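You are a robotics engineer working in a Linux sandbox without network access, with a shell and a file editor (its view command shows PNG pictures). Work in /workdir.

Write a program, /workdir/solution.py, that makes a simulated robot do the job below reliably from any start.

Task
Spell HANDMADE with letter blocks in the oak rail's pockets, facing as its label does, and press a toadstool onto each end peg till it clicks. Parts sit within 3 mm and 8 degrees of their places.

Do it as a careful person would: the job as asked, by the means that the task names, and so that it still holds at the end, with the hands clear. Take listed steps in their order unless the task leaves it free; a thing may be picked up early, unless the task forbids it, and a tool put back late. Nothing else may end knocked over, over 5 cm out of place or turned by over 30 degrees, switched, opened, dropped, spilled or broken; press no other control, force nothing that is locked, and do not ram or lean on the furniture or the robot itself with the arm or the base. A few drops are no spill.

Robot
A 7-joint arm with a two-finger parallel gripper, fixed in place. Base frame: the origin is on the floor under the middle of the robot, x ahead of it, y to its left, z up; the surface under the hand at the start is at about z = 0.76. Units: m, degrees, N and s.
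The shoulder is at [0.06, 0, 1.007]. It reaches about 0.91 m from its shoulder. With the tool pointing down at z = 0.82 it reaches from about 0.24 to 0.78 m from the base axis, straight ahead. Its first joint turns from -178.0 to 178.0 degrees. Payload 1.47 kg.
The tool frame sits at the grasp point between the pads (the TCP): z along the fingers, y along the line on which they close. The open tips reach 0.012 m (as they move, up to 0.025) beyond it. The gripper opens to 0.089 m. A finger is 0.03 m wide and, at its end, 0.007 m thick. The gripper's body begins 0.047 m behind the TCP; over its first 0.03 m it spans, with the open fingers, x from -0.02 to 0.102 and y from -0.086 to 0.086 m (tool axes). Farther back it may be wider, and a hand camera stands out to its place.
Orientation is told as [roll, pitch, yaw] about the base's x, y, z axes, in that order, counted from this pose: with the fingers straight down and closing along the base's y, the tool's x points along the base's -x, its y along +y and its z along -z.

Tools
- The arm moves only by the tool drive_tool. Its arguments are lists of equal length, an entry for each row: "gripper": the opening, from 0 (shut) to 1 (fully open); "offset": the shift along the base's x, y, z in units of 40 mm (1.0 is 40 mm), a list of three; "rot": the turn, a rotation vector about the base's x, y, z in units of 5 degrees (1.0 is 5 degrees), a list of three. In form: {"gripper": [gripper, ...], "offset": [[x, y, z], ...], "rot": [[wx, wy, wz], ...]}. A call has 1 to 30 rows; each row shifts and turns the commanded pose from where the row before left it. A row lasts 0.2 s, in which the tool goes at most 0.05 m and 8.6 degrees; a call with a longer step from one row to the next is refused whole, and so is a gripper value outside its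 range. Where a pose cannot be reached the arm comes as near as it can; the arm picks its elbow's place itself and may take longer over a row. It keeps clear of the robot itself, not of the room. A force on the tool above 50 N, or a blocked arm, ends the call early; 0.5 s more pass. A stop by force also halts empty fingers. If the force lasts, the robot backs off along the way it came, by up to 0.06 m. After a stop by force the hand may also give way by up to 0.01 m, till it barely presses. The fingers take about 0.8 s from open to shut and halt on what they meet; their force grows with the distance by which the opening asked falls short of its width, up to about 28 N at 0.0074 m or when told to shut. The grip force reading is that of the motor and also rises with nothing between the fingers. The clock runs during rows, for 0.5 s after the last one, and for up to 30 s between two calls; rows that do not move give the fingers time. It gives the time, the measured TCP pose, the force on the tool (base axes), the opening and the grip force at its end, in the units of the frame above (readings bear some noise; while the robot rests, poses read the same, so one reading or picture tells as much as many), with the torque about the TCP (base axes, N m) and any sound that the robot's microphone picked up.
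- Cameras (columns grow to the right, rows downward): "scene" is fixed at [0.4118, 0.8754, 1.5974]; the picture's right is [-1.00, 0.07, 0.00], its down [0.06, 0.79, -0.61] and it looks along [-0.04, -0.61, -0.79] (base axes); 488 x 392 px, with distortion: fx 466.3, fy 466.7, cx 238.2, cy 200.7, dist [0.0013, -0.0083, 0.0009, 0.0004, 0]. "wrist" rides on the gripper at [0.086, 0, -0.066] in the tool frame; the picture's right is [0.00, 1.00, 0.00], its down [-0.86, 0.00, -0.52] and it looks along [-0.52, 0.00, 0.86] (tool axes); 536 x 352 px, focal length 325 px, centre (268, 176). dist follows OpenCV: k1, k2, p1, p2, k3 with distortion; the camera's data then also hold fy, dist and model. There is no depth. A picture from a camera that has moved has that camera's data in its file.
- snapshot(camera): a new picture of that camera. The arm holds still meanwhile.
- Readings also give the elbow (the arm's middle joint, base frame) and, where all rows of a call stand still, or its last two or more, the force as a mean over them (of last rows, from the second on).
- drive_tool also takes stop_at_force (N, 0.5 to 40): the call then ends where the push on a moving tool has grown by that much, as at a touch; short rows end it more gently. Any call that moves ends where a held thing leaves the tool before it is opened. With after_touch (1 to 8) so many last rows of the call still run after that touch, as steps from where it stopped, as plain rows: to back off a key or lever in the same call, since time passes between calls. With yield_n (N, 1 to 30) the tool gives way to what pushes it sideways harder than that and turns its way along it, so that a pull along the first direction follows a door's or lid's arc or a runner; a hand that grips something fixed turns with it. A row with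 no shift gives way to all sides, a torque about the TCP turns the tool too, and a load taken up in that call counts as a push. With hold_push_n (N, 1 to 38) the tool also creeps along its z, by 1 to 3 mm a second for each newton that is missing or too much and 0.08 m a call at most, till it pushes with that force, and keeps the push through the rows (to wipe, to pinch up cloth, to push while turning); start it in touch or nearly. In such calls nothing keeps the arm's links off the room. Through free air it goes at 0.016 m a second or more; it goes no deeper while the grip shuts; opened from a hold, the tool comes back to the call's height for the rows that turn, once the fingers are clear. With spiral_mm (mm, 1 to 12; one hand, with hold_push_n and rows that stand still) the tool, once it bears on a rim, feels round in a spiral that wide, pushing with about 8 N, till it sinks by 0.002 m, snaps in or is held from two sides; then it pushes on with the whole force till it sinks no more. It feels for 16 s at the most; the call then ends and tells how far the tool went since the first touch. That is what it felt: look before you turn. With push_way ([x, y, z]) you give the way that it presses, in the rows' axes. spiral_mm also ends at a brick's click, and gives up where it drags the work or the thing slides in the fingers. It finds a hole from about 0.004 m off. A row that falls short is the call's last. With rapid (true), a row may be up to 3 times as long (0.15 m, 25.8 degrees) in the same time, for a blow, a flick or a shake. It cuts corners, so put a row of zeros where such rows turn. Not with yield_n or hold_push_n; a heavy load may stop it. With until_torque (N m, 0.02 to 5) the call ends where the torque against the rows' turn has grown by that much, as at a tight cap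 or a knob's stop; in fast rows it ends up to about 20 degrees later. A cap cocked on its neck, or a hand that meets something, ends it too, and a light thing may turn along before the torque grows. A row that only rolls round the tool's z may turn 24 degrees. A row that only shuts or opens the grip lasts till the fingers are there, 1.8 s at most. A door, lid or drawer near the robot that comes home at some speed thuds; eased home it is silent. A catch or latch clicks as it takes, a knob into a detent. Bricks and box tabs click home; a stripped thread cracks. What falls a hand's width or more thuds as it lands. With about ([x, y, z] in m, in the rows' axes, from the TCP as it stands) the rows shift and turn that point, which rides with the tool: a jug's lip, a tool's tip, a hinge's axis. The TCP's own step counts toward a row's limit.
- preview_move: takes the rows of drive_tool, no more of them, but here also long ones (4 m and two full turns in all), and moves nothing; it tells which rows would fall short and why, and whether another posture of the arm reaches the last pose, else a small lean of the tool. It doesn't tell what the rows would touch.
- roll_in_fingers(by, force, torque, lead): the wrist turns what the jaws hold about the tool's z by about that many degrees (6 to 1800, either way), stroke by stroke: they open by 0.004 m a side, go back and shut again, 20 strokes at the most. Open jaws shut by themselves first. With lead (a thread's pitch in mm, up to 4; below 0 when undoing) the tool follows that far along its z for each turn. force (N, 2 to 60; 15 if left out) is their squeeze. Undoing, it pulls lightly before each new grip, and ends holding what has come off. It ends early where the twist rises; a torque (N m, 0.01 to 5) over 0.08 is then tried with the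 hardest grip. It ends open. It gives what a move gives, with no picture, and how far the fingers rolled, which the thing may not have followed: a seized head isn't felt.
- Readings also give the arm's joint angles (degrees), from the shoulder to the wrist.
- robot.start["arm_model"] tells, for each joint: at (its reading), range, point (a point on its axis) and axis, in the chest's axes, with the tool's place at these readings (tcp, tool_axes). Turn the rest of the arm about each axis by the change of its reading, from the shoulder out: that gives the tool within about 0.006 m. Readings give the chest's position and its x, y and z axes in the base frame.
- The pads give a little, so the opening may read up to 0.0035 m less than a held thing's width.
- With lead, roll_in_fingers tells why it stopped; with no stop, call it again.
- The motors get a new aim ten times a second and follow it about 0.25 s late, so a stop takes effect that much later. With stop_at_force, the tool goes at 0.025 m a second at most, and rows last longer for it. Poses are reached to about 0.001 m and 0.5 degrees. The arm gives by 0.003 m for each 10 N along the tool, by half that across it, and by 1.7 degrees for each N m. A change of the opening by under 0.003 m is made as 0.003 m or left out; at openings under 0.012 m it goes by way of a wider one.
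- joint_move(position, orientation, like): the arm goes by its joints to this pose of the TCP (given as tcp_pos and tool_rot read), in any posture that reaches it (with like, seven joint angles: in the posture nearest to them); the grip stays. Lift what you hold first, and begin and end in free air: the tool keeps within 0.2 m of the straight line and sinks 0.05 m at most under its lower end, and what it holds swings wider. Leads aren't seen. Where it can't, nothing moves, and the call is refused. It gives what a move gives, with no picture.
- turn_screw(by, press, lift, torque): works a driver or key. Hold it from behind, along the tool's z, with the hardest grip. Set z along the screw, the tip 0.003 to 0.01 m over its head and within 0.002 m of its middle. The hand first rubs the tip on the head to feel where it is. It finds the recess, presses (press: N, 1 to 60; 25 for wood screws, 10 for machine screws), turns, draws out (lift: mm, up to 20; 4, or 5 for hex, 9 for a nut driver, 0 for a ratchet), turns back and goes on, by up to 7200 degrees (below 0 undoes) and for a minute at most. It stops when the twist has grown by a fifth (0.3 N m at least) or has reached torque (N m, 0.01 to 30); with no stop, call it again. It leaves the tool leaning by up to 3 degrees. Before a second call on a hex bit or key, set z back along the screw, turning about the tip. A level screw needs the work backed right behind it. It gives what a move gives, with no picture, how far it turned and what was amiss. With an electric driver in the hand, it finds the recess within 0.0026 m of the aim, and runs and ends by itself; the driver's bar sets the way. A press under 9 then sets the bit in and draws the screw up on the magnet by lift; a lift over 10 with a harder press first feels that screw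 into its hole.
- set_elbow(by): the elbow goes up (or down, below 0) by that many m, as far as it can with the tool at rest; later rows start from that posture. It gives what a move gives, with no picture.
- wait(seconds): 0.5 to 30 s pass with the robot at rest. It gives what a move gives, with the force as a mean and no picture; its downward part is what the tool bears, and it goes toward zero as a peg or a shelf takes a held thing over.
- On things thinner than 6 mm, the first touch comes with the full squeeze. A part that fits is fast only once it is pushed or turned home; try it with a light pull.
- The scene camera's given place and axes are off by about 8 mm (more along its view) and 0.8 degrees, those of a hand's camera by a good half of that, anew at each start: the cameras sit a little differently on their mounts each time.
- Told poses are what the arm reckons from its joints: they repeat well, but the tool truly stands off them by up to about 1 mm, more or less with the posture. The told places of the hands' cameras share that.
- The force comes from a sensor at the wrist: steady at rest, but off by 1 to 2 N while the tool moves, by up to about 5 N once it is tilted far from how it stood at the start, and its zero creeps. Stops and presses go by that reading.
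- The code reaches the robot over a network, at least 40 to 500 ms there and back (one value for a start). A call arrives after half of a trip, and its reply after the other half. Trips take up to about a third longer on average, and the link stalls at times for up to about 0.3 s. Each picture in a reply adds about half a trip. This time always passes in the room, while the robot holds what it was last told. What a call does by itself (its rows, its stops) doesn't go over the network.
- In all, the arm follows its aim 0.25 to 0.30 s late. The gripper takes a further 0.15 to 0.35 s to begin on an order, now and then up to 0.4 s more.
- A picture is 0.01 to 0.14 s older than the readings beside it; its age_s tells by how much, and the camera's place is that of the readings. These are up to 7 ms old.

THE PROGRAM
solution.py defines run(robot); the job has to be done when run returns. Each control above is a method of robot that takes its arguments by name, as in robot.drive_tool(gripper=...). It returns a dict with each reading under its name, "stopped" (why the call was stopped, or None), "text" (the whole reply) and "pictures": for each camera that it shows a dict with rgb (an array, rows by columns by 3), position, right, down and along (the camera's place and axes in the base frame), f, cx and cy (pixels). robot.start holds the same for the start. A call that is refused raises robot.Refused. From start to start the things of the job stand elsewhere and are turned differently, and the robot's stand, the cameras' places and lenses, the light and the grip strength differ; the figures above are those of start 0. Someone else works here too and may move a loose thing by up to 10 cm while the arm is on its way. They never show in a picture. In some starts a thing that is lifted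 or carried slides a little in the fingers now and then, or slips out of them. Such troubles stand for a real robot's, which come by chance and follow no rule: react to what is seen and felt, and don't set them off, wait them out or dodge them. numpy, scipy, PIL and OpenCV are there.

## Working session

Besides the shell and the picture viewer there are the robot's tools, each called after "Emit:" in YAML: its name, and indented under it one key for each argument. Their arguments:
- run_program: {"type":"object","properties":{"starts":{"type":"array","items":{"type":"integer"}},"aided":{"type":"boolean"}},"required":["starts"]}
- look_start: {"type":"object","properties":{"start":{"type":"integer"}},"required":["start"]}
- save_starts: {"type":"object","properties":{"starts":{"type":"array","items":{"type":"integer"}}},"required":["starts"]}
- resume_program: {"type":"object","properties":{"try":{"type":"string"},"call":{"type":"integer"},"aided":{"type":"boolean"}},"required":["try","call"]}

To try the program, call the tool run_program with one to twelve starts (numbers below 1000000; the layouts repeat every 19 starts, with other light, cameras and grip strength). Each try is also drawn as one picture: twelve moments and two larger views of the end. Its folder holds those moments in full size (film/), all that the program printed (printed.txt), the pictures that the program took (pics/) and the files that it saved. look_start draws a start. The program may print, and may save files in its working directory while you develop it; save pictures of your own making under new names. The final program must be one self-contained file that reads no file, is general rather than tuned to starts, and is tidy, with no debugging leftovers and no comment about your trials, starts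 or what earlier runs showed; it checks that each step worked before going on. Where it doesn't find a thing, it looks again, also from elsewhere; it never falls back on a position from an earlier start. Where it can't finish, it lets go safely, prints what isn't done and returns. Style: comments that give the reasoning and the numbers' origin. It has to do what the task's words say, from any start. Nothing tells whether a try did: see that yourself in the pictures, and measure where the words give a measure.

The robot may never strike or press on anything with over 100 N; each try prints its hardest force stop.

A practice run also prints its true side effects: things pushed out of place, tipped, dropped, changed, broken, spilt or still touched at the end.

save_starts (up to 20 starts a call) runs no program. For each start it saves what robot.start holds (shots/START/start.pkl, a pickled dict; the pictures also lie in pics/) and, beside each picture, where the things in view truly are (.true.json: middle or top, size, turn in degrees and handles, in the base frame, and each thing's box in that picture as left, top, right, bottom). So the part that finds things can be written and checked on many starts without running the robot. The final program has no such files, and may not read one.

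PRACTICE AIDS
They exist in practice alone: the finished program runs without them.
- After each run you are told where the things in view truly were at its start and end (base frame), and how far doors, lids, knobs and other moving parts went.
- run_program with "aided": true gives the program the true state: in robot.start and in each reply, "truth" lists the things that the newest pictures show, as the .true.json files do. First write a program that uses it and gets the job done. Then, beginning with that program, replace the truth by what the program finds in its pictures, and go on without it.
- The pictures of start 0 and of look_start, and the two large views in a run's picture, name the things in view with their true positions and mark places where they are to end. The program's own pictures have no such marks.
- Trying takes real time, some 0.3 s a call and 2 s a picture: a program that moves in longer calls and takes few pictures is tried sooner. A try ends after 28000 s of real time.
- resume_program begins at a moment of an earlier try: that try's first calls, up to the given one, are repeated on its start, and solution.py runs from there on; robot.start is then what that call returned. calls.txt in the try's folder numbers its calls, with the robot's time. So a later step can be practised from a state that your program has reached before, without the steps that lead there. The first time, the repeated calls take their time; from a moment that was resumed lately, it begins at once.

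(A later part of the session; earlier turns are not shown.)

```bash
cd /workdir && cat src/f_scene.py src/g_plan.py
```

```text
# ---------------------------------------------------------------- what is known of the table

MAP_SPAN, MAP_CELL = 1.0, 0.005      # the map of bare cloth, about the robot's base
CLOSE = 0.26                         # from nearer than this a part is over 40 px tall


# share, visible: of the rail's own edge points; worth: all points that agree, less twice those that don't.
RailFit = collections.namedtuple("RailFit", "frame share visible worth")


class Part:
    def __init__(self, kind, frame):
        self.kind, self.frame = kind, frame
        self.slot = None             # its index in SLOTS while it sits there
        self.distance = np.inf       # of the camera that last measured it
        self.readings = np.zeros((len(FLIPS), len(FACES), 2))
        self.seen_in = None          # the last view that bore it out
        self.clicked = False

    def read(self, view, others):
        """Add what a picture shows of the letters, and turn the frame the way that they speak for."""
        if self.kind != TOADSTOOL:
            self.readings += read_letters(view, self.kind, self.frame, others)
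            best = int(letter_evidence(self.readings).argmax())
            # Two flips in a row make the one whose index is the XOR of theirs.
            self.frame, self.readings = self.frame @ FLIPS[best], self.readings[best ^ np.arange(len(FLIPS))]

    @property
    def facing_known(self):
        evidence = letter_evidence(self.readings)
        return self.kind == TOADSTOOL or (evidence[0] > 0.15 and evidence[0] - evidence[1:].max() > 0.3)


class Scene:
    """The rail and the parts, kept up to date by every picture of the wrist camera."""

    def __init__(self, arm):
        self.arm = arm
        self.mount = np.eye(4)
        self.table = TABLE_Z
        self.rail = None
        self.rail_lost = False
        self.parts = []
        self.strays = []             # (kind, place) of parts that have gone missing and not been looked for yet
        self.failed_grasps = []      # tool poses, since the last grasp that worked
        self.held = None             # the part in the fingers
        self.in_hand = None          # and its pose in the tool's frame
        self.cloth = np.zeros((2 * round(MAP_SPAN / MAP_CELL) + 1,) * 2, bool)

    def seated(self, slot):
        return next((part for part in self.parts if part.slot == slot), None)

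    def loose(self, kind):
        return [part for part in self.parts if part.kind == kind and part.slot is None]

    def lacks(self, kind):
        return sum(part.kind == kind for part in self.parts) < max(1, sum(wanted == kind for wanted, _ in SLOTS))

    def lose(self, part):
        self.parts.remove(part)
        self.strays.append((part.kind, part.frame[:3, 3]))

    def let_go(self):
        """The held part has left the fingers, and has to be looked for."""
        self.held.frame = self.arm.tool @ self.in_hand
        self.lose(self.held)
        self.held = None

    def solids(self, *without):
        return [solid for part in self.parts if part not in without for solid in solids(part.kind, part.frame)]

    def obstacles(self, *without):
        return [rail_box(self.rail)] + self.solids(*without)

    def on_cloth(self, points):
        cells = np.round((np.clip(points[..., :2], -MAP_SPAN, MAP_SPAN) + MAP_SPAN) / MAP_CELL).astype(int)
        return self.cloth[cells[..., 1], cells[..., 0]]

    def picture(self):
        picture = self.arm.robot.snapshot(camera="wrist")["pictures"]["wrist"]
        if self.held:
            self.held.frame = self.arm.tool @ self.in_hand
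        return View(picture, self.mount, finger_boxes(self.arm.width, self.arm.tool))

    def look(self):
        view = self.picture()
        if self.held:
            self.follow_held(view)
        self.follow_rail(view)
        self.follow_parts(view)
        return view

    def move_rail(self, rail):
        for part in self.parts:
            if part.slot is not None:
                part.frame = rail @ inverse(self.rail) @ part.frame
        self.rail = rail

    def fit_rail(self, views, guess, reaches):
        """Refit the rail by its own edges and by those of the parts that sit in it."""
        seated = [(part, inverse(self.rail) @ part.frame) for part in self.parts if part.slot is not None]
        loose = self.solids(*(part for part, _ in seated))

        def measure(rail, reach):
            boxes = [solids(part.kind, rail @ place) for part, place in seated]
            edges = [rail_edges(view, rail, reach, sum(boxes, loose)) for view in views]
            for view, (k, (part, place)) in itertools.product(views, enumerate(seated)):
                others = sum(boxes[:k] + boxes[k + 1:], loose + [rail_box(rail)])
                edges += part_edges(view, part.kind, rail @ place, reach, others)
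            return edges

        guess = pose(guess[:3, :3], [*guess[:2, 3], self.table + RAIL[2]])
        rail, edges = fit(guess, measure, freedom((3, 3, 0.4), (0.01, 0.01, 0.7)), reaches)
        own = edges[:len(views)]
        return RailFit(pose(rot_z(heading(rail[:3, 0])), rail[:3, 3]), support(own)[0], sum(len(e.points) for e in own),
                       sum(3 * e.agreeing().sum() - 2 * len(e.points) for e in edges))

    def follow_rail(self, view):
        """The rail lies loose, and the arm's own error differs from pose to pose, so near views refit it."""
        rail, share, visible, _ = self.fit_rail([view], self.rail, (7, 5, 3, 2))
        near = box_distance(view.place, rail_box(self.rail)) < 0.2
        # A short piece of the rail tells its place just there, which is of use only with the hand over it.
        overhead = (abs(apply(inverse(self.rail), self.arm.tool[:3, 3])[:2]) < RAIL[:2] / 2 + 0.02).all()
        if visible > 40 and share < 0.4:
            self.rail_lost = True
        elif near and share > 0.65 and visible > (20 if overhead else 70):
            self.move_rail(rail)

    def fit_held(self, view, guess, shifts, turns):
        return fit_part([view], self.held.kind, guess, freedom(shifts, turns), (7, 5, 3, 2),
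                        self.obstacles(self.held), self.arm.tool[:3, :3])

    def take(self, part):
        """Note how the part sits in the fingers while it still stands where it was: its height is known."""
        self.held, self.in_hand = part, inverse(self.arm.tool) @ part.frame
        view = self.picture()
        # The closing jaws have centred and squared it.
        closing = self.in_hand[:3, abs(self.in_hand[1, :3]).argmax()]
        squared = np.eye(3) if part.kind == TOADSTOOL else levelling(closing, np.sign(closing[1]) * np.eye(3)[1])
        guess = self.arm.tool @ pose(squared @ self.in_hand[:3, :3], self.in_hand[:3, 3] * [1, 0, 1])
        part.frame, self.hold_share, _ = self.fit_held(view, guess, (2.5, 1.5, 0.2), (0.2, 0.2, 0.3))
        self.in_hand = inverse(self.arm.tool) @ part.frame
        return cover(view, part.kind, part.frame)[1] > 0.35

    def follow_held(self, view):
        """Measure the held part anew: it may have slid or swung between the pads."""
        part, tool, covering = self.held, self.arm.tool, Covering([view], self.held.kind)
        axes, place = self.in_hand[:3, :3], self.in_hand[:3, 3]
        # The distance along the fingers is what a picture tells least well, so each one gets its own guess.
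        guesses = [covering.best([tool @ pose(rot_y(swing) @ axes, place + [x, 0, z])
                                  for x in np.arange(-0.012, 0.0121, 0.003) for swing in range(-24, 25, 8)], 1)[0]
                   for z in np.arange(-0.009, 0.0241, 0.003)]
        fits = [self.fit_held(view, part.frame, (2, 1.5, 0.3), (0.1, 0.3, 0.1))]
        fits += [self.fit_held(view, guess, (2, 1.5, 2), (0.2, 2, 0.3)) for guess in [part.frame] + guesses]

        def merit(fitted):
            """Agreeing edges. Most holds stay as they are, so a swing or a slide has to explain clearly more."""
            frame, share, count = fitted
            change = inverse(tool) @ frame
            swing, slide = norm(turn_of(change[:3, :3] @ axes.T)), abs(change[2, 3] - place[2])
            return share ** 3 * count / (1 + swing / 60 + 0.25 * ramp(slide, 0, 0.0015))

        part.frame, self.hold_share, _ = max(fits, key=merit)
        self.in_hand = inverse(tool) @ part.frame

    def foot_height(self):
        """How far the held part's lowest point is over the rail's top."""
        return apply(self.arm.tool @ self.in_hand, hull_points(self.held.kind))[:, 2].min() - self.rail[2, 3]

    def foot_touches(self, height):
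        """A touch tells the held part's distance from the camera better than a picture does."""
        frame = self.arm.tool @ self.in_hand
        sight = apply(frame, [0, 0, -BLOCK[2] / 2]) - apply(self.arm.tool, CAMERA)
        self.in_hand = inverse(self.arm.tool) @ shifted(frame, sight * (height - self.foot_height()) / sight[2])

    def follow_parts(self, view):
        for part in [p for p in self.parts if p is not self.held]:
            others = self.obstacles(part)
            shown, painted = cover(view, part.kind, part.frame, others)
            distance = norm(part.frame[:3, 3] - view.place)
            if shown < 0.5 or distance > 0.45 or (part.slot is not None and self.rail_lost):
                continue
            frame, share, count = fit_part([view], part.kind, part.frame, ON_TABLE, (6, 4, 3, 2), others)
            if share > GOOD_FIT and count > 25:
                if part.slot is None and (distance < part.distance or (distance < CLOSE and shown > 0.9)):
                    part.frame, part.distance = frame, distance
                part.seen_in = view
                part.read(view, others)
            elif part.slot is not None:
                # Something unknown may lean over it; it is gone only if what lies behind it shows.
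                if painted < 0.25 and sum(cover(view, part.kind, part.frame, others, paint)[1]
                                          for paint in ("wood", "cloth")) > 0.4:
                    self.lose(part)
            elif painted < 0.25 or (distance < CLOSE and shown > 0.9 and share < 0.45):
                self.lose(part)
        for kind, frame in standing_parts(view, self.table, self.obstacles()):
            if all(norm((frame - part.frame)[:3, 3]) > 0.015 for part in self.parts):
                self.add(kind, frame, [view])
        bare = view.paint("cloth") * view.uncovered()
        ahead = view.flatten(bare, pose(place=UP * self.table), [MAP_SPAN] * 2, MAP_CELL) > 0.5
        # Far off the cloth is seen too flatly to be mapped.
        cells = np.arange(len(ahead)) * MAP_CELL - MAP_SPAN
        self.cloth |= ahead & (np.hypot(cells - view.place[0], cells[:, None] - view.place[1]) < 0.45)

    def identify(self, kind, views, place):
        """Add the part of this kind that the pictures show near a place, however it lies."""
        others = self.solids()
        patches = [min(paint_patches(view, kind, self.table, others), key=lambda p: norm(p - place), default=None)
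                   for view in views]
        seen = [(view, patch) for view, patch in zip(views, patches) if patch is not None and norm(patch - place) < 0.06]
        if not seen:
            return
        frame, share = any_pose(views, kind, crossing(*zip(*seen)), others, self.rail)
        flat = resting(kind, levelled(frame[:3, :3]), frame[:3, 3], self.table)
        if norm((flat - frame)[:3, 3]) < 0.003 and turn_between(flat, frame) < 7:
            frame, share, _ = fit_part(views, kind, flat, ON_TABLE, (5, 4, 3, 2), self.obstacles())
        painted = max(cover(view, kind, frame, self.obstacles())[1] for view in views)
        if share > GOOD_FIT and painted > (0.65 if kind == TOADSTOOL else 0.45):
            self.add(kind, frame, views)

    def add(self, kind, frame, views):
        part = Part(kind, frame)
        for view in views:
            part.distance = min(part.distance, norm(frame[:3, 3] - view.place))
            part.read(view, self.obstacles())
        # It may be in its place already; a toadstool that hasn't clicked stands up to 3 mm higher.
        for slot, (wanted, seat) in enumerate(SLOTS):
            off = inverse(self.rail @ seat) @ part.frame
            if wanted == kind and not self.seated(slot) and norm(off[:3, 3]) < 0.004 and off[2, 2] > 0.995:
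                part.slot = slot
        self.parts.append(part)


# ---------------------------------------------------------------- planning a grasp

PAD = 0.010          # the middle of the pads lies this far beyond the TCP
TRAVEL_HEIGHT = 0.10  # over the table: 13 mm more than a toadstool on its peg, the tallest thing on the way
HOVER = 0.065        # this far back from its grasp, a part is in the middle of the wrist picture
SINK = 0.005         # in laying a part down the tips may come first; it then settles by 3 mm at the most
OUT_OF_REACH = -1.0  # in place of a clearance
# Shifts of the tool along its x and z for awkward grasps: off to one side, or with the very tips.
OFFSETS = ((0, 0), (0.007, 0), (-0.007, 0), (0, -0.007))
# Gripper body, camera and wrist in the tool's frame, from the task's figures and the scene picture.
BODY = [box([-0.02, -0.05, -0.077], [0.02, 0.05, -0.047]), box([0.02, -0.02, -0.10], [0.104, 0.02, -0.047]),
        box([-0.045, -0.065, -0.28], [0.045, 0.065, -0.077])]


def surface(solid, spacing):
    frame, half = solid
    grid = np.stack(np.meshgrid(*(np.linspace(-h, h, int(2 * h / spacing) + 2) for h in half)), -1).reshape(-1, 3)
    return apply(frame, grid[(abs(grid) > half - 1e-9).any(axis=1)])


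@functools.lru_cache(maxsize=None)
def hand_points(opening):
    return np.concatenate([surface(solid, 0.008) for solid in finger_boxes(opening, shape=PADDED_FINGER)]
                          + [surface(solid, 0.02) for solid in BODY])


def clearance(points, obstacles, table):
    """The least distance of the points from the table and the boxes, counted up to 20 mm."""
    least = min(0.02, points[:, 2].min() - table)
    points = points[points[:, 2] < table + TRAVEL_HEIGHT + 0.02]
    for frame, half in obstacles if len(points) else ():
        near = np.linalg.norm(points - frame[:3, 3], axis=1) < norm(half) + 0.02
        if near.any():
            least = min(least, box_distance(points[near], (frame, half)).min())
    return least


def backed(tool, distance):
    return tool @ pose(place=[0, 0, -distance])


def lean_of(frame):
    """Degrees between a frame's z axis and the vertical, be it up or down."""
    return float(np.degrees(np.arccos(min(1.0, abs(frame[2, 2])))))


def lean_cost(tool):
    """Beyond 40 degrees the hand's body comes down among the parts."""
    return (lean_of(tool) + max(0, lean_of(tool) - 40)) / 10


def lowest(tool, opening):
    return (hand_points(opening) @ tool[2, :3]).min() + tool[2, 3]


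def rests(kind, hold, width, more):
    """How a part can be put on the table with level jaws: its axes, up to a turn about the vertical.

    `more` is the number of moves that may follow: with none it has to stand, with one it may
    lie, with two it may also be on its head."""
    closing = hold[:3, 1]
    if not more:
        ups = [UP]
    elif kind == TOADSTOOL:
        # It comes to lie on rim and foot, 71 degrees over; let go at 80 degrees it tips that way too.
        ups = [turn(unit(closing * [1, 1, 0]) * tilt) @ UP for tilt in (71, -71, 80, -80)]
    else:
        ups = [side * axis for axis in np.eye(3)[:2] for side in (1, -1)]
    turns = [levelling(up, UP) for up in ups] + [rot_x(180)] * (more > 1)
    return [axes for axes in turns if abs(axes[2] @ closing) < 0.2 and axes[2] @ hold[:3, 2] < -0.3
            and lowest(resting(kind, axes, (0, 0), 0) @ hold, width) > 0.002 - SINK * bool(more)]


Plan = collections.namedtuple("Plan", "hold width opening goal slot")   # hold: the tool in the part's frame


class Planner:
    """Finds one hold that serves both to pick a part up and to put it down."""

    def __init__(self, arm, scene):
        self.arm, self.scene = arm, scene

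    def raised(self, tool, loaded):
        """The pose lifted, if need be, till the hand and what it holds pass over everything."""
        drop = max(0.05 if loaded else 0.026, tool[2, 3] - lowest(tool, FULL_OPENING))
        return shifted(tool, UP * max(0, self.scene.table + TRAVEL_HEIGHT + drop - tool[2, 3]))

    def room(self, tool, width, opening, obstacles):
        """Clearance of the hand at a pose and on its way there."""
        if not all(map(self.arm.reaches, (tool, self.raised(tool, True), self.raised(backed(tool, HOVER), False)))):
            return OUT_OF_REACH
        stations = [(tool, width)] + [(backed(tool, distance), opening) for distance in (0, 0.015, 0.035, HOVER)]
        points = np.concatenate([apply(frame, hand_points(gap)) for frame, gap in stations])
        return clearance(points, obstacles, self.scene.table)

    def over_clutter(self, tool):
        """Share of the hand that hangs low over anything but bare cloth, where unknown things may stand."""
        points = apply(tool, hand_points(FULL_OPENING))
        return np.mean((points[:, 2] < self.scene.table + 0.07) & ~self.scene.on_cloth(points))

    def grasps(self, part, leans, offsets):
        """Tool poses with the pads on the part and the tips off the table, as (cost, tool, width)."""
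        axes, middle, cap = part.frame[:3, :3], part.frame[:3, 3], []
        if part.kind == TOADSTOOL:
            # From above, the pads can take only the cap's drum, or the foot of one that has tumbled.
            slanted = lean_of(part.frame) > 10
            level = unit(np.cross(UP, axes[:, 2])) if slanted else axes[:, 0]
            handles = [(2 * CAP_RADIUS, 0.003)] + [(0.022, -0.018)] * int(axes[2, 2] < 0.5)
            closings = [(turn(axes[:, 2] * a) @ level, width, middle + z * axes[:, 2])
                        for a in range(0, 360, 180 if slanted else 20) for width, z in handles]
            cap = solids(part.kind, part.frame)[:-1]
        else:
            # The pads take the half that is to be the upper one, so the tips stay clear of the rail.
            upper = middle + 0.0135 * (axes[:, 2] if axes[2, 2] > -0.5 else UP)
            closings = [(side * axes[:, k], BLOCK[k], upper if k < 2 else middle) for k in range(3) for side in (1, -1)]
        for (closing, width, pad), lean, (x, z) in itertools.product(closings, leans, offsets):
            if abs(closing[2]) > 0.65:
                continue
            along = turn(closing * lean) @ unit(closing * closing[2] - UP)
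            tool = pose(np.column_stack([np.cross(closing, along), closing, along]), pad - PAD * along)
            # 2.5 mm nearer to the camera, a block's far edge is in the picture too.
            tool = tool @ pose(place=[x - 0.0025 * (part.kind != TOADSTOOL), 0, z])
            tool = shifted(tool, UP * max(0, self.scene.table + 0.004 - lowest(tool, width)))
            across, _, ahead = apply(inverse(tool), pad)
            if abs(across) > 0.012 or ahead > fingertip(width) - 0.005:
                continue
            if not cap or width > CAP_RADIUS * 1.5 or clearance(apply(tool, hand_points(width)), cap,
                                                                self.scene.table) > 0.002:
                yield lean_cost(tool) + 300 * np.hypot(x, z), tool, width

    def holds(self, part, grasps):
        """Those of the grasps that are clear where the part is now, as (cost, hold, width, opening)."""
        obstacles, found = self.scene.obstacles(part), []
        for cost, tool, width in grasps:
            # Something unseen may be in the way: another lean is tried first, then another pair of faces.
            failed = [other for other in self.scene.failed_grasps
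                      if norm((tool - other)[:3, 3]) < 0.025 and abs(tool[:3, 1] @ other[:3, 1]) > 0.9]
            if len(failed) >= 3:
                continue
            cost += 10 * self.over_clutter(tool) + sum(1 + 2 * (turn_between(tool, other) < 8) for other in failed)
            # 8 mm of play on each side, or less where the neighbours stand close.
            for play in (0.016, 0.012, 0.008):
                room = self.room(tool, width, width + play, obstacles)
                if room > 0.002:
                    tight = (0.016 - play) * 200 + 500 * max(0, 0.007 - room)
                    found.append((cost + tight, inverse(part.frame) @ tool, width, width + play))
                if room > 0.007 or room == OUT_OF_REACH:
                    break
        return found

    def workable(self, part, options):
        """Of the (cost, plan), those whose way down is clear too, the cheapest first."""
        obstacles, refused = self.scene.obstacles(part), []
        for _, plan in sorted(options, key=lambda option: option[0]):
            ends = part.frame @ plan.hold, plan.goal @ plan.hold
            if any(norm((a - b)[:3, 3]) < 0.02 and turn_between(a, b) < 4 for a in ends for b in refused):
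                continue
            end = shifted(ends[1], UP * SINK * (plan.goal[2, 2] < 0.9))
            if self.room(end, plan.width, plan.width + 0.012, obstacles) < 0.002:
                continue
            # A leaning hand may bring the wrist to its stops, which only the robot itself knows well.
            for tool in ends:
                if lean_of(tool) > 12 and not self.arm.could_go(self.raised(tool, True), tool, backed(tool, HOVER)):
                    refused.append(tool)
                    break
            else:
                yield plan
            if len(refused) > 30:
                return

    def upright_holds(self, part):
        return self.holds(part, self.grasps(part, range(-30, 31, 5), [(0, 0)])) if part.frame[2, 2] > 0.9 else []

    def homeward(self, part, home):
        options = [(cost, Plan(*hold, home, None)) for cost, *hold in self.upright_holds(part)]
        return next(self.workable(part, options), None)

    def direct(self, part, slot):
        """Straight to its place on the rail."""
        rail, options = self.scene.rail, []
        for cost, hold, width, opening in self.upright_holds(part):
            for yaw in range(0, 360, 20) if part.kind == TOADSTOOL else (0,):
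                goal = rail @ SLOTS[slot][1] @ pose(rot_z(yaw))
                # The camera should stand over the rail, where bare pockets or an end show the rail's place.
                camera_side = (inverse(rail) @ goal @ hold)[0, 0]
                wanted = np.sign(SLOTS[slot][1][0, 3]) if part.kind == TOADSTOOL else 1
                extra = 3 * (1 - abs(camera_side)) + 0.7 * (1 - wanted * camera_side)
                options.append((cost + extra, Plan(hold, width, opening, goal, slot)))
        return next(self.workable(part, options), None)

    def free_spots(self, part, count=8):
        """Bare cloth within easy reach as (cost, place): near the part, and well away from other things."""
        disc = lathe([(0.012, 0), (0.026, 0), (0.04, 0)], 12)
        bearing = heading(part.frame[:3, 3] - self.arm.shoulder)
        spots = np.array([self.arm.shoulder * [1, 1, 0] + rot_z(bearing + a) @ [r, 0, self.scene.table + 0.02]
                          for r in np.arange(0.34, 0.63, 0.02) for a in np.arange(-90, 91, 2.0)])
        spots = spots[self.scene.on_cloth(spots[:, None] + disc).mean(axis=1) > 0.97]
        room = np.min([box_distance(spots, solid) for solid in self.scene.obstacles(part)], axis=0)
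        costs = 6 * np.linalg.norm(spots - part.frame[:3, 3], axis=1) + 100 * np.maximum(0, 0.075 - room)
        chosen = []
        for k in np.argsort(costs):
            if len(chosen) < count and room[k] > 0.04 and all(norm(spots[k] - s) > 0.04 for _, s in chosen):
                chosen.append((costs[k], spots[k]))
        return chosen

    def ways_down(self, part, holds, more):
        """Plans for putting the part on a free spot."""
        spots, options = self.free_spots(part), []
        for cost, hold, width, opening in holds:
            for axes, (spot_cost, spot) in itertools.product(rests(part.kind, hold, width, more), spots):
                # Standing, it is best turned as it will be in the rail. Lying, it is best across the
                # arm's reach: the wrist is then neither too near nor too far when the hand leans.
                across = heading(spot - self.arm.shoulder) + 90 - heading(axes[:, 2])
                best, weight = (across, 4) if more else (heading(self.scene.rail[:3, 0]), 1)
                for off in range(0, 360, 30):
                    goal = resting(part.kind, rot_z(best + off) @ axes, spot, self.scene.table)
                    extra = spot_cost + lean_cost(goal @ hold) + weight * abs(np.sin(np.radians(off)))
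                    options.append((cost + extra, Plan(hold, width, opening, goal, None)))
        return self.workable(part, options)

    def route(self, part, more):
        """The first move of a row of 1 + `more` that leave the part standing on a free spot."""
        grasps = [(cost, tool, width) for cost, tool, width in self.grasps(part, range(-70, 71, 5), OFFSETS)
                  if rests(part.kind, inverse(part.frame) @ tool, width, more)]
        holds = sorted(self.holds(part, grasps), key=lambda hold: hold[0])[:80]
        here, dead_ends = part.frame, []
        for plan in self.ways_down(part, holds, more):
            if any(norm((plan.goal - end)[:3, 3]) < 0.02 and turn_between(plan.goal, end) < 45 for end in dead_ends):
                continue
            part.frame = plan.goal
            onward = not more or self.route(part, more - 1)
            part.frame = here
            if onward:
                return plan
            dead_ends.append(plan.goal)
            if len(dead_ends) > 3:
                break
        return None

    def detour(self, part):
        """The shortest route comes first, so each move brings the end nearer."""
        routes = (self.route(part, more) for more in range(1 if part.frame[2, 2] > 0.9 else 3))
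        return next(filter(None, routes), None)

    def way_back(self):
        """Somewhere to put the held part down as it is held."""
        part, width = self.scene.held, round(self.arm.width, 3)
        held = [(0, inverse(self.scene.in_hand), width, width + 0.012)]
        return next((plan for more in range(3) for plan in self.ways_down(part, held, more)), None)
```

```bash
cd /workdir && cat src/h_job.py
```

```text
# ---------------------------------------------------------------- the job

# Survey views as (x, y in the rail's frame, bearing against the rail, pitch, distance). The far ones
# overlap along the rail and beyond its ends; the near ones, from three sides, calibrate the camera.
SURVEY = [(0.40, -0.04, 0, 28, 0.34), (0.14, 0, 0, 31, 0.19), (0.07, -0.04, 0, 28, 0.36), (-0.12, 0, 0, 31, 0.19),
          (-0.25, -0.04, 0, 28, 0.36), (0, -0.035, 50, 40, 0.26), (0.14, 0, -90, 25, 0.24),
          (0.20, -0.04, 180, 28, 0.36), (-0.08, -0.04, 180, 28, 0.36), (-0.14, 0, 180, 31, 0.19),
          (-0.38, -0.02, 180, 28, 0.34)]
FARTHER = [(way * x, y, 90, 25, 0.34) for y, way in ((-0.16, 1), (0.18, -1)) for x in (-0.45, -0.15, 0.15, 0.45)]
ROUNDS = 3           # over all places, each ending with a look at the sign
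TRIES = 7            # for each place: turning a block that stands on its head takes three of them
TOUCH = 3.5          # N: just over the 2 N by which the force reading is off while the tool moves
TILT = (6.0, 9.5)    # degrees along and across a block: each lifts the next bottom corner by 3.6 mm


class Job:
    def __init__(self, robot):
        self.robot = robot
        self.arm = Arm(robot)
        self.scene = Scene(self.arm)
        self.planner = Planner(self.arm, self.scene)
        self.homes = {}              # where the blocks stood that the word has no use for

    # ------------------------------------------------------------ moving and looking

    def move(self, *frames, **options):
        """A move that is meant to touch nothing."""
        stopped = self.arm.go(*frames, **options)
        self.check_hold()
        if stopped:
            raise Trouble(stopped)

    def feel(self, *frames, force=TOUCH, step=0.002):
        """A slow move that ends at a touch; tells whether it did."""
        stopped = self.arm.go(*frames, step=step, stop_at_force=force)
        self.check_hold()
        return bool(stopped)

    def check_hold(self):
        scene = self.scene
        if scene.held and (self.arm.width < 0.012 or "left" in str(self.arm.reply["stopped"])):
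            scene.let_go()
            raise Trouble("it slipped out of the fingers")

    def straighten(self):
        """A move by the joints may sag by 0.05 m, so it starts from that much higher than a travel."""
        rise = self.scene.table + TRAVEL_HEIGHT + 0.11 - self.arm.tool[2, 3]
        if rise > 0:
            with contextlib.suppress(FellShort):
                self.move(shifted(self.arm.tool, UP * rise), step=0.03)
        self.arm.straighten()
        self.check_hold()

    def travel(self, goal, opening=None):
        """Up, across over everything, and down to the goal; from the plain posture if it won't go from this one."""
        def across():
            here, loaded = self.arm.tool, self.scene.held is not None
            way = [self.planner.raised(here, loaded), self.planner.raised(goal, loaded), goal]
            way = [b for a, b in zip([here] + way, way) if not np.allclose(a, b)]
            self.move(*way, opening=opening, step=0.03 if loaded else ROW_SHIFT)

        # Over many moves the upper arm rolls round; from about 150 degrees on it meets the robot's body.
        if abs(self.arm.reply["joint angles"][2]) > 110 and not self.scene.held:
            self.straighten()
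        try:
            across()
        except FellShort:
            self.straighten()
            across()

    def go_to_see(self, target, bearings, pitch, distance):
        """Bring the camera to the nearest pose in reach from which it sees the target like this."""
        outward = rot_z(heading(target - self.arm.shoulder))
        options = []
        for bearing, swing, tip, lean in itertools.product(bearings, (0, 15, -15, 30, -30), (0, 10, -10), range(0, 41, 10)):
            tool = camera_aim(np.zeros(3), bearing + swing, pitch + tip, distance)
            tool = shifted(pose(turn(outward @ [0, -lean, 0])) @ tool, target)
            tool = self.planner.raised(tool, self.scene.held is not None)
            if self.arm.reaches(tool, 0.015):
                way = abs(self.arm.polar(tool) - self.arm.polar(self.arm.tool))[5] / 30
                options.append((abs(swing) + abs(tip) + 0.8 * lean + way, tool))
        if options:
            with contextlib.suppress(FellShort):
                self.travel(min(options, key=lambda option: option[0])[1], None if self.scene.held else FULL_OPENING)
                return True
        return False

    def see(self, target, bearings, pitch, distance):
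        return self.scene.look() if self.go_to_see(target, bearings, pitch, distance) else None

    def survey_views(self, rail, stations):
        for x, y, bearing, pitch, distance in stations:
            if self.go_to_see(apply(rail, [x, y, 0]), [heading(rail[:3, 0]) + bearing], pitch, distance):
                yield self.scene.picture()

    def rough_rail(self):
        """The rail to within a few centimetres, its -y side toward the robot."""
        level = self.scene.table + RAIL[2]
        score, rail = search_rail(View(self.robot.snapshot(camera="scene")["pictures"]["scene"]), level)
        for bearing in (60, 20, -20, -60, 100, -100):
            if score > 0.55:
                return rail if apply(inverse(rail), self.arm.shoulder)[1] < 0 else rail @ pose(rot_z(180))
            if self.go_to_see(rot_z(bearing) @ [0.6, 0, level], [bearing], 30, 0.4):
                score, rail = search_rail(self.scene.picture(), level)
        raise Trouble("the rail wasn't found")

    def survey(self):
        """Find the rail, the camera's mount, the label's side and the parts."""
        self.straighten()
        scene, rail = self.scene, self.rough_rail()
        for view in self.survey_views(rail, [(0, 0, 0, 28, 0.36)]):
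            _, rail = match_rail(view, rail, 0.07, np.arange(-6, 6.1, 1.0), 0.002, margin=0.007)
        views = list(self.survey_views(rail, SURVEY))
        rail, mount, used = calibrate(views, count_pockets(views, rail))
        if used < 4:
            raise Trouble("the rail wasn't seen well enough")
        scene.mount, scene.table = mount, rail[2, 3] - RAIL[2]
        scene.rail = rail = self.label_side(views, rail)
        for view in views:
            scene.follow_parts(view)
        self.homes = {part.kind: part.frame for part in scene.parts if part.kind not in (*WORD, TOADSTOOL)}

    def label_side(self, views, rail):
        """The rail's frame with the label on its -y side."""
        contrasts = [label_contrast(views, rail, -1), None]
        if contrasts[0] is None or contrasts[0] < 0.15:
            more = list(self.survey_views(rail, [(0, -0.035, 90, 45, 0.26), (0, 0.035, -90, 45, 0.26)]))
            contrasts = [label_contrast(views + more, rail, side) for side in (-1, 1)]
        front, back = (0.15 if contrast is None else contrast for contrast in contrasts)
        return rail if front >= back else rail @ pose(rot_z(180))

    def find_rail_again(self):
        """Pockets look all alike, so the views take in both ends, on the side that the fingers don't hide."""
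        scene, pitch = self.scene, POCKET_X[1] - POCKET_X[0]
        views = list(self.survey_views(scene.rail, [(0.16, 0, 180, 25, 0.36), (0, -0.04, -90, 25, 0.38),
                                                    (-0.16, 0, 0, 25, 0.36)]))
        in_hand = solids(scene.held.kind, scene.held.frame) if scene.held else []
        guesses = [scene.rail] + [match_rail(view, scene.rail, 0.14, np.arange(-45, 45.1, 1.5), 0.003, in_hand)[1]
                                  for view in views]
        fits = [scene.fit_rail(views, guess @ pose(place=[x, 0, 0]), (7, 5, 3, 2))
                for guess in guesses for x in (0, pitch, -pitch)]
        best = max(fits, key=lambda fitted: fitted.worth)
        if best.share < 0.45:
            raise Trouble("the rail wasn't found again")
        scene.move_rail(best.frame)
        scene.rail_lost = False

    def search(self, kind, stations, near):
        """Look from one station after the other till no part of this kind is missing."""
        scene, examined = self.scene, []
        for view in self.survey_views(scene.rail, stations if scene.lacks(kind) else ()):
            scene.follow_parts(view)
            for place in sorted(paint_patches(view, kind, scene.table, scene.solids()), key=lambda p: norm(p - near)):
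                if scene.lacks(kind) and all(norm(place - other) > 0.035 for other in examined):
                    examined.append(place)
                    self.examine(kind, place)
            if not scene.lacks(kind):
                return

    def round_up(self):
        """What has just gone missing may now be in the hand's way, so it is looked for before any grasp."""
        scene = self.scene
        if scene.rail_lost:
            self.find_rail_again()
        for _ in range(5):
            if scene.strays:
                kind, place = scene.strays.pop(0)
                x, y, _ = apply(inverse(scene.rail), place)
                self.search(kind, [(x, y, 0, 20, 0.3), (x, y, 180, 20, 0.3), (x, y, 90, 20, 0.38)], place)

    def examine(self, kind, place):
        """Two near pictures from different sides give a part's pose, however it lies."""
        outward, views = heading(place - self.arm.shoulder), []
        for bearing in (outward - 55, outward + 55):
            view = self.see(place, [bearing], 30, 0.21)
            views += [view] if view else []
            if not self.scene.lacks(kind):
                return
        if views:
            self.scene.identify(kind, views, place)

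    def learn_facing(self, part):
        """H and N look alike from both sides on top, and a lying block may hide a letter: see its other faces."""
        sides = [heading(part.frame[:3, k]) for k in (1, 2) if abs(part.frame[2, k]) < 0.8]
        for bearings in [[side, side + 180] for side in sides] + [[side + turned] for side in sides for turned in (20, 200)]:
            if not part.facing_known and part in self.scene.parts:
                self.see(part.frame[:3, 3], bearings, 45, 0.2)
        if part not in self.scene.parts:
            raise Trouble("it isn't where it was")

    # ------------------------------------------------------------ handling

    def pick(self, part, plan):
        scene, planned = self.scene, part.frame
        self.travel(backed(planned @ plan.hold, HOVER), plan.opening)
        view = scene.look()
        tool = part.frame @ plan.hold
        if part.seen_in is not view:
            scene.failed_grasps.append(tool)
            if part in scene.parts:
                scene.lose(part)
        if scene.strays or norm((planned - part.frame)[:3, 3]) > 0.008 or turn_between(planned, part.frame) > 15:
            raise Trouble("things aren't as they were last seen")
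        if self.planner.room(tool, plan.width, plan.opening, scene.obstacles(part)) < 0:
            raise Trouble("there is no room for the fingers")
        if not self.feel(backed(tool, HOVER - 0.01), tool, step=0.005):
            self.arm.grip(0)
            if abs(self.arm.width - plan.width + 0.001) < 0.003 and scene.take(part):
                part.slot, scene.failed_grasps = None, []
                return self.move(self.planner.raised(self.arm.tool, True), step=0.015)
            scene.held = None
            self.arm.grip(plan.opening)
        scene.failed_grasps.append(tool)
        self.move(backed(self.arm.tool, HOVER))
        scene.look()
        raise Trouble("the fingers didn't close on it as they should")

    def holding(self, frame):
        """The tool's pose that brings the held part to this one."""
        return frame @ inverse(self.scene.in_hand)

    def release(self, goal, slot=None):
        """Open, draw back, and see whether the part still stands at its goal."""
        scene, part = self.scene, self.scene.held
        place = inverse(scene.rail) @ goal
        scene.held, part.frame, part.distance = None, goal, np.inf
        self.arm.grip(self.arm.width + 0.013)
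        self.move(backed(self.arm.tool, HOVER), step=0.015)
        view = scene.picture()
        scene.follow_rail(view)
        goal = goal if slot is None else scene.rail @ place
        settling = ON_TABLE if goal[2, 2] > 0.9 or part.kind != TOADSTOOL else freedom((6, 6, 0.5), (8, 8, 10))
        frame, share, _ = fit_part([view], part.kind, goal, settling, (7, 5, 3, 2), scene.obstacles(part))
        # Touch has shown it to be home. Had it come up again onto the rim, it would seem 7 mm off.
        if share < 0.45 or (slot is not None and norm((frame - goal)[:3, 3]) > 0.0045):
            scene.lose(part)
            raise Trouble("it doesn't stand as it should")
        part.frame, part.slot = frame if slot is None else goal, slot
        part.read(view, scene.obstacles(part))

    def come_over(self, place, height):
        """Bring the held part to just over a pose, given as a function since rail and hold get measured anew."""
        self.travel(self.planner.raised(self.holding(place(height)), True))
        self.scene.look()
        if self.scene.rail_lost:
            self.find_rail_again()
            self.travel(self.planner.raised(self.holding(place(height)), True))
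            self.scene.look()
        if self.feel(self.holding(place(height + 0.02)), self.holding(place(height)), step=0.005):
            raise Trouble("something is in the way")
        self.scene.look()
        if self.scene.rail_lost:
            raise Trouble("the rail isn't where it was")

    def set_down(self, plan):
        self.come_over(lambda height: shifted(plan.goal, UP * height), 0.008)
        self.feel(self.holding(shifted(plan.goal, UP * -0.004)))
        self.release(plan.goal)

    def insert(self, plan):
        """Set a block into its pocket, one bottom corner first.

        The pocket leaves 0.8 mm on each side, about what the arm misses by. Tilted, the block has
        over 2 mm to spare; its corner then finds the pocket's, and it is stood up there."""
        scene, part = self.scene, self.scene.held

        def tilted(signs, tilt, outward, height):
            seat = scene.rail @ SLOTS[plan.slot][1]
            corner = np.array([*signs, -1]) * BLOCK / 2
            axes = rot_y(signs[0] * tilt * TILT[0]) @ rot_x(-signs[1] * tilt * TILT[1])
            return seat @ pose(axes, corner - axes @ corner + [*(signs * outward), POCKET[2] + height])

        def merit(signs):
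            tool = self.holding(tilted(signs, 1, 0, -0.003))
            room = self.planner.room(tool, plan.width, plan.width, scene.obstacles(part))
            return min(room, 0.004) * 100 + min(self.arm.slack(tool)[1], 0.06) * 5 - lean_of(tool) / 100

        signs = max((np.array(s) for s in itertools.product((-1, 1), repeat=2)), key=merit)
        inward = np.array([-0.002, -0.0015])
        self.come_over(lambda height: tilted(signs, 1, inward, height), 0.008)
        for _ in range(3):
            # The corner dips in by 3.4 mm before the raised edges touch the rim.
            self.move(self.holding(tilted(signs, 1, inward, 0.004)), step=0.002)
            self.feel(self.holding(tilted(signs, 1, inward, -0.006)), step=0.0012)
            depth = max(scene.foot_height() + 0.0006, -0.004)
            # 1.4 mm is the play and a little more: the arm or the loose rail gives by the rest.
            way = [tilted(signs, tilt, 0.0014, depth) for tilt in np.linspace(1, 0, 6)]
            self.move(*map(self.holding, way), step=0.0015)
            self.feel(*(self.holding(tilted(signs, 0, 0.0003, h)) for h in (depth - 0.002, -POCKET[2] - 0.004)), force=6)
            if scene.foot_height() < min(depth - 0.005, 0.004 - POCKET[2]):
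                return self.release(scene.rail @ SLOTS[plan.slot][1], plan.slot)
            if scene.foot_height() > depth - 0.003:
                scene.foot_touches(0)
            self.move(shifted(self.arm.tool, UP * (0.008 - scene.foot_height())), step=0.004)
            self.move(self.holding(tilted(signs, 1, inward, 0.008)), step=0.004)
            scene.look()
        raise Trouble("it didn't go into its pocket")

    def press_on(self, plan):
        """Feel a toadstool onto its peg and press it home."""
        scene, yawed = self.scene, plan.goal[:3, :3]

        def over_peg(height, offset=(0, 0)):
            return pose(yawed, apply(scene.rail @ SLOTS[plan.slot][1], [*offset, height]))

        self.come_over(over_peg, PEG_HEIGHT + 0.007)
        part, clicks = scene.held, self.arm.clicks
        # The peg's chamfer takes up 1 mm, so tries 1.5 mm apart leave no gaps.
        for k, offset in enumerate(np.r_[[[0, 0]] * 2, lathe([(0.0015, 0)], 6)[:, :2], lathe([(0.003, 0)], 12)[:, :2]]):
            self.move(self.holding(over_peg(PEG_HEIGHT + 0.003, offset)), step=0.002)
            self.feel(self.holding(over_peg(-0.004, offset)), force=5, step=0.0015)
            if scene.foot_height() < PEG_HEIGHT / 2:
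                break
            scene.foot_touches(PEG_HEIGHT)
            self.move(shifted(self.arm.tool, UP * 0.006), step=0.003)
            if k == 0:
                scene.look()
        else:
            raise Trouble("it didn't find its peg")
        part.clicked = self.arm.clicks > clicks or self.press()
        self.release(over_peg(0), plan.slot)

    def press(self):
        """Push down till a click is heard, and let off again; tells whether it was.

        The arm gives, so each step of 2.5 mm adds 4 to 8 N. Push fits take 24 N at the most, and
        one that is nearly home has 2 mm to go: beyond that the cap is sliding in the fingers."""
        arm, clicks, level, steps = self.arm, self.arm.clicks, self.arm.tool[2, 3], 0
        while arm.clicks == clicks and arm.push < 30 and level - arm.tool[2, 3] < 0.006 and steps < 12:
            steps += 1
            arm.nudge(UP * -0.0025)
        arm.nudge(UP * 0.0025 * (steps - 1))
        return arm.clicks > clicks

    def press_on_top(self, part):
        """Shut fingers can push harder than a grip on the cap holds."""
        top = apply(part.frame, [0, 0, TOP_Z])
        outward = rot_z(heading(top - self.arm.shoulder))
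        leaned = (outward @ rot_y(-lean) @ rot_z(-90) @ DOWN for lean in range(0, 31, 5))
        tools = (pose(axes, top - axes[:, 2] * fingertip(0)) for axes in leaned)
        tool = next((t for t in tools if self.arm.reaches(self.planner.raised(t, False))), None)
        if tool is None:
            raise Trouble("it is out of reach")
        self.travel(shifted(tool, UP * 0.015), 0)
        part.clicked = self.feel(shifted(tool, UP * -0.006)) and self.press()
        self.move(shifted(self.arm.tool, UP * 0.02))

    def put_back(self):
        """Be rid of a held part without dropping it: on a free spot or, failing that, right below."""
        scene = self.scene
        for _ in range(3):
            with contextlib.suppress(Trouble, self.robot.Refused):
                plan = scene.held and self.planner.way_back()
                if plan:
                    self.set_down(plan)
        if scene.held:
            with contextlib.suppress(Trouble):
                self.feel(shifted(self.arm.tool, UP * (scene.table - self.arm.tool[2, 3])), step=0.004)
        if scene.held:
            scene.let_go()
            self.arm.grip(self.arm.width + 0.013)
            with contextlib.suppress(Trouble):
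                self.move(backed(self.arm.tool, HOVER), step=0.015)

    # ------------------------------------------------------------ the whole

    def done(self, slot):
        part = self.scene.seated(slot)
        return part is not None and (part.kind != TOADSTOOL or part.clicked)

    def fill(self, slot):
        """One try at a place; a part that can't go there at once is first put where it can."""
        kind, scene = SLOTS[slot][0], self.scene
        self.round_up()
        if not scene.seated(slot) and not scene.loose(kind):
            self.search(kind, SURVEY + FARTHER, scene.rail[:3, 3])
        if self.done(slot):
            return
        if scene.seated(slot):
            return self.press_on_top(scene.seated(slot))
        if not scene.loose(kind):
            raise Stuck("none was found")
        # Of two alike, the nearer one; a part that lies on the rail is thus cleared first.
        place = (scene.rail @ SLOTS[slot][1])[:3, 3]
        for part in sorted(scene.loose(kind), key=lambda p: norm(p.frame[:3, 3] - place) - (p.frame[2, 3] > place[2] - 0.01)):
            self.learn_facing(part)
            plan = (part.facing_known and self.planner.direct(part, slot)) or self.planner.detour(part)
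            if plan:
                self.pick(part, plan)
                place_it = self.set_down if plan.slot is None else self.press_on if kind == TOADSTOOL else self.insert
                return place_it(plan)
        raise Stuck("no grasp was found")

    def restore(self, kind):
        """One move toward standing a spare block that was knocked over where it stood before."""
        self.round_up()
        for part in self.scene.loose(kind)[:1]:
            self.learn_facing(part)
            plan = self.planner.homeward(part, self.homes[kind]) or self.planner.detour(part)
            if plan:
                self.pick(part, plan)
                return self.set_down(plan)
        raise Stuck("it can't be stood up again")

    def tidy(self):
        for kind, home in self.homes.items():
            toppled = any(part.frame[2, 2] < 0.9 for part in self.scene.loose(kind))
            for _ in range(TRIES * toppled):
                back = any(np.allclose(part.frame[:3, 2:], home[:3, 2:], atol=0.01) for part in self.scene.loose(kind))
                if back or not self.attempt(kind, self.restore, kind):
                    break

    def inspect(self):
        """Read the sign from the label's side; what is missing or faces away is to be done again."""
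        scene = self.scene
        for x in (0.16, 0, -0.16):
            self.see(apply(scene.rail, [x, 0, 0.02]), [heading(scene.rail[:3, 1])], 45, 0.24)
            if scene.rail_lost:
                self.find_rail_again()
        for part in scene.parts:
            if part.slot is not None and part.kind != TOADSTOOL and turn_between(part.frame, scene.rail) > 90:
                part.slot = None

    def work(self):
        for _ in range(ROUNDS):
            if self.scene.rail is None:
                self.attempt("rail", self.survey)
        if self.scene.rail is None:
            return
        # The word comes first; the second pass adds the pegs.
        for slots in (range(len(WORD)), range(len(SLOTS))):
            for _ in range(ROUNDS):
                for slot in slots:
                    for _ in range(TRIES):
                        if self.done(slot) or not self.attempt(SLOTS[slot][0], self.fill, slot):
                            break
                self.attempt("sign", self.inspect)
                if all(map(self.done, slots)):
                    break
        self.attempt("table", self.round_up)
        self.tidy()

    def attempt(self, what, step, *arguments):
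        """Runs a step and leaves the hand empty; tells whether another try is worth while."""
        try:
            step(*arguments)
        except (Trouble, self.robot.Refused) as trouble:
            print(f"{what}: {trouble}")
            self.put_back()
            return not isinstance(trouble, Stuck)
        return True

    def finish(self):
        self.put_back()
        with contextlib.suppress(Trouble):
            self.move(self.planner.raised(self.arm.tool, True))
        left = [f"{kind} (place {slot + 1})" for slot, (kind, _) in enumerate(SLOTS) if not self.done(slot)]
        print("Not done: " + ", ".join(left) if left else "HANDMADE is spelt and both toadstools have clicked home.")


def run(robot):
    job = Job(robot)
    try:
        job.work()
    finally:
        job.finish()
```

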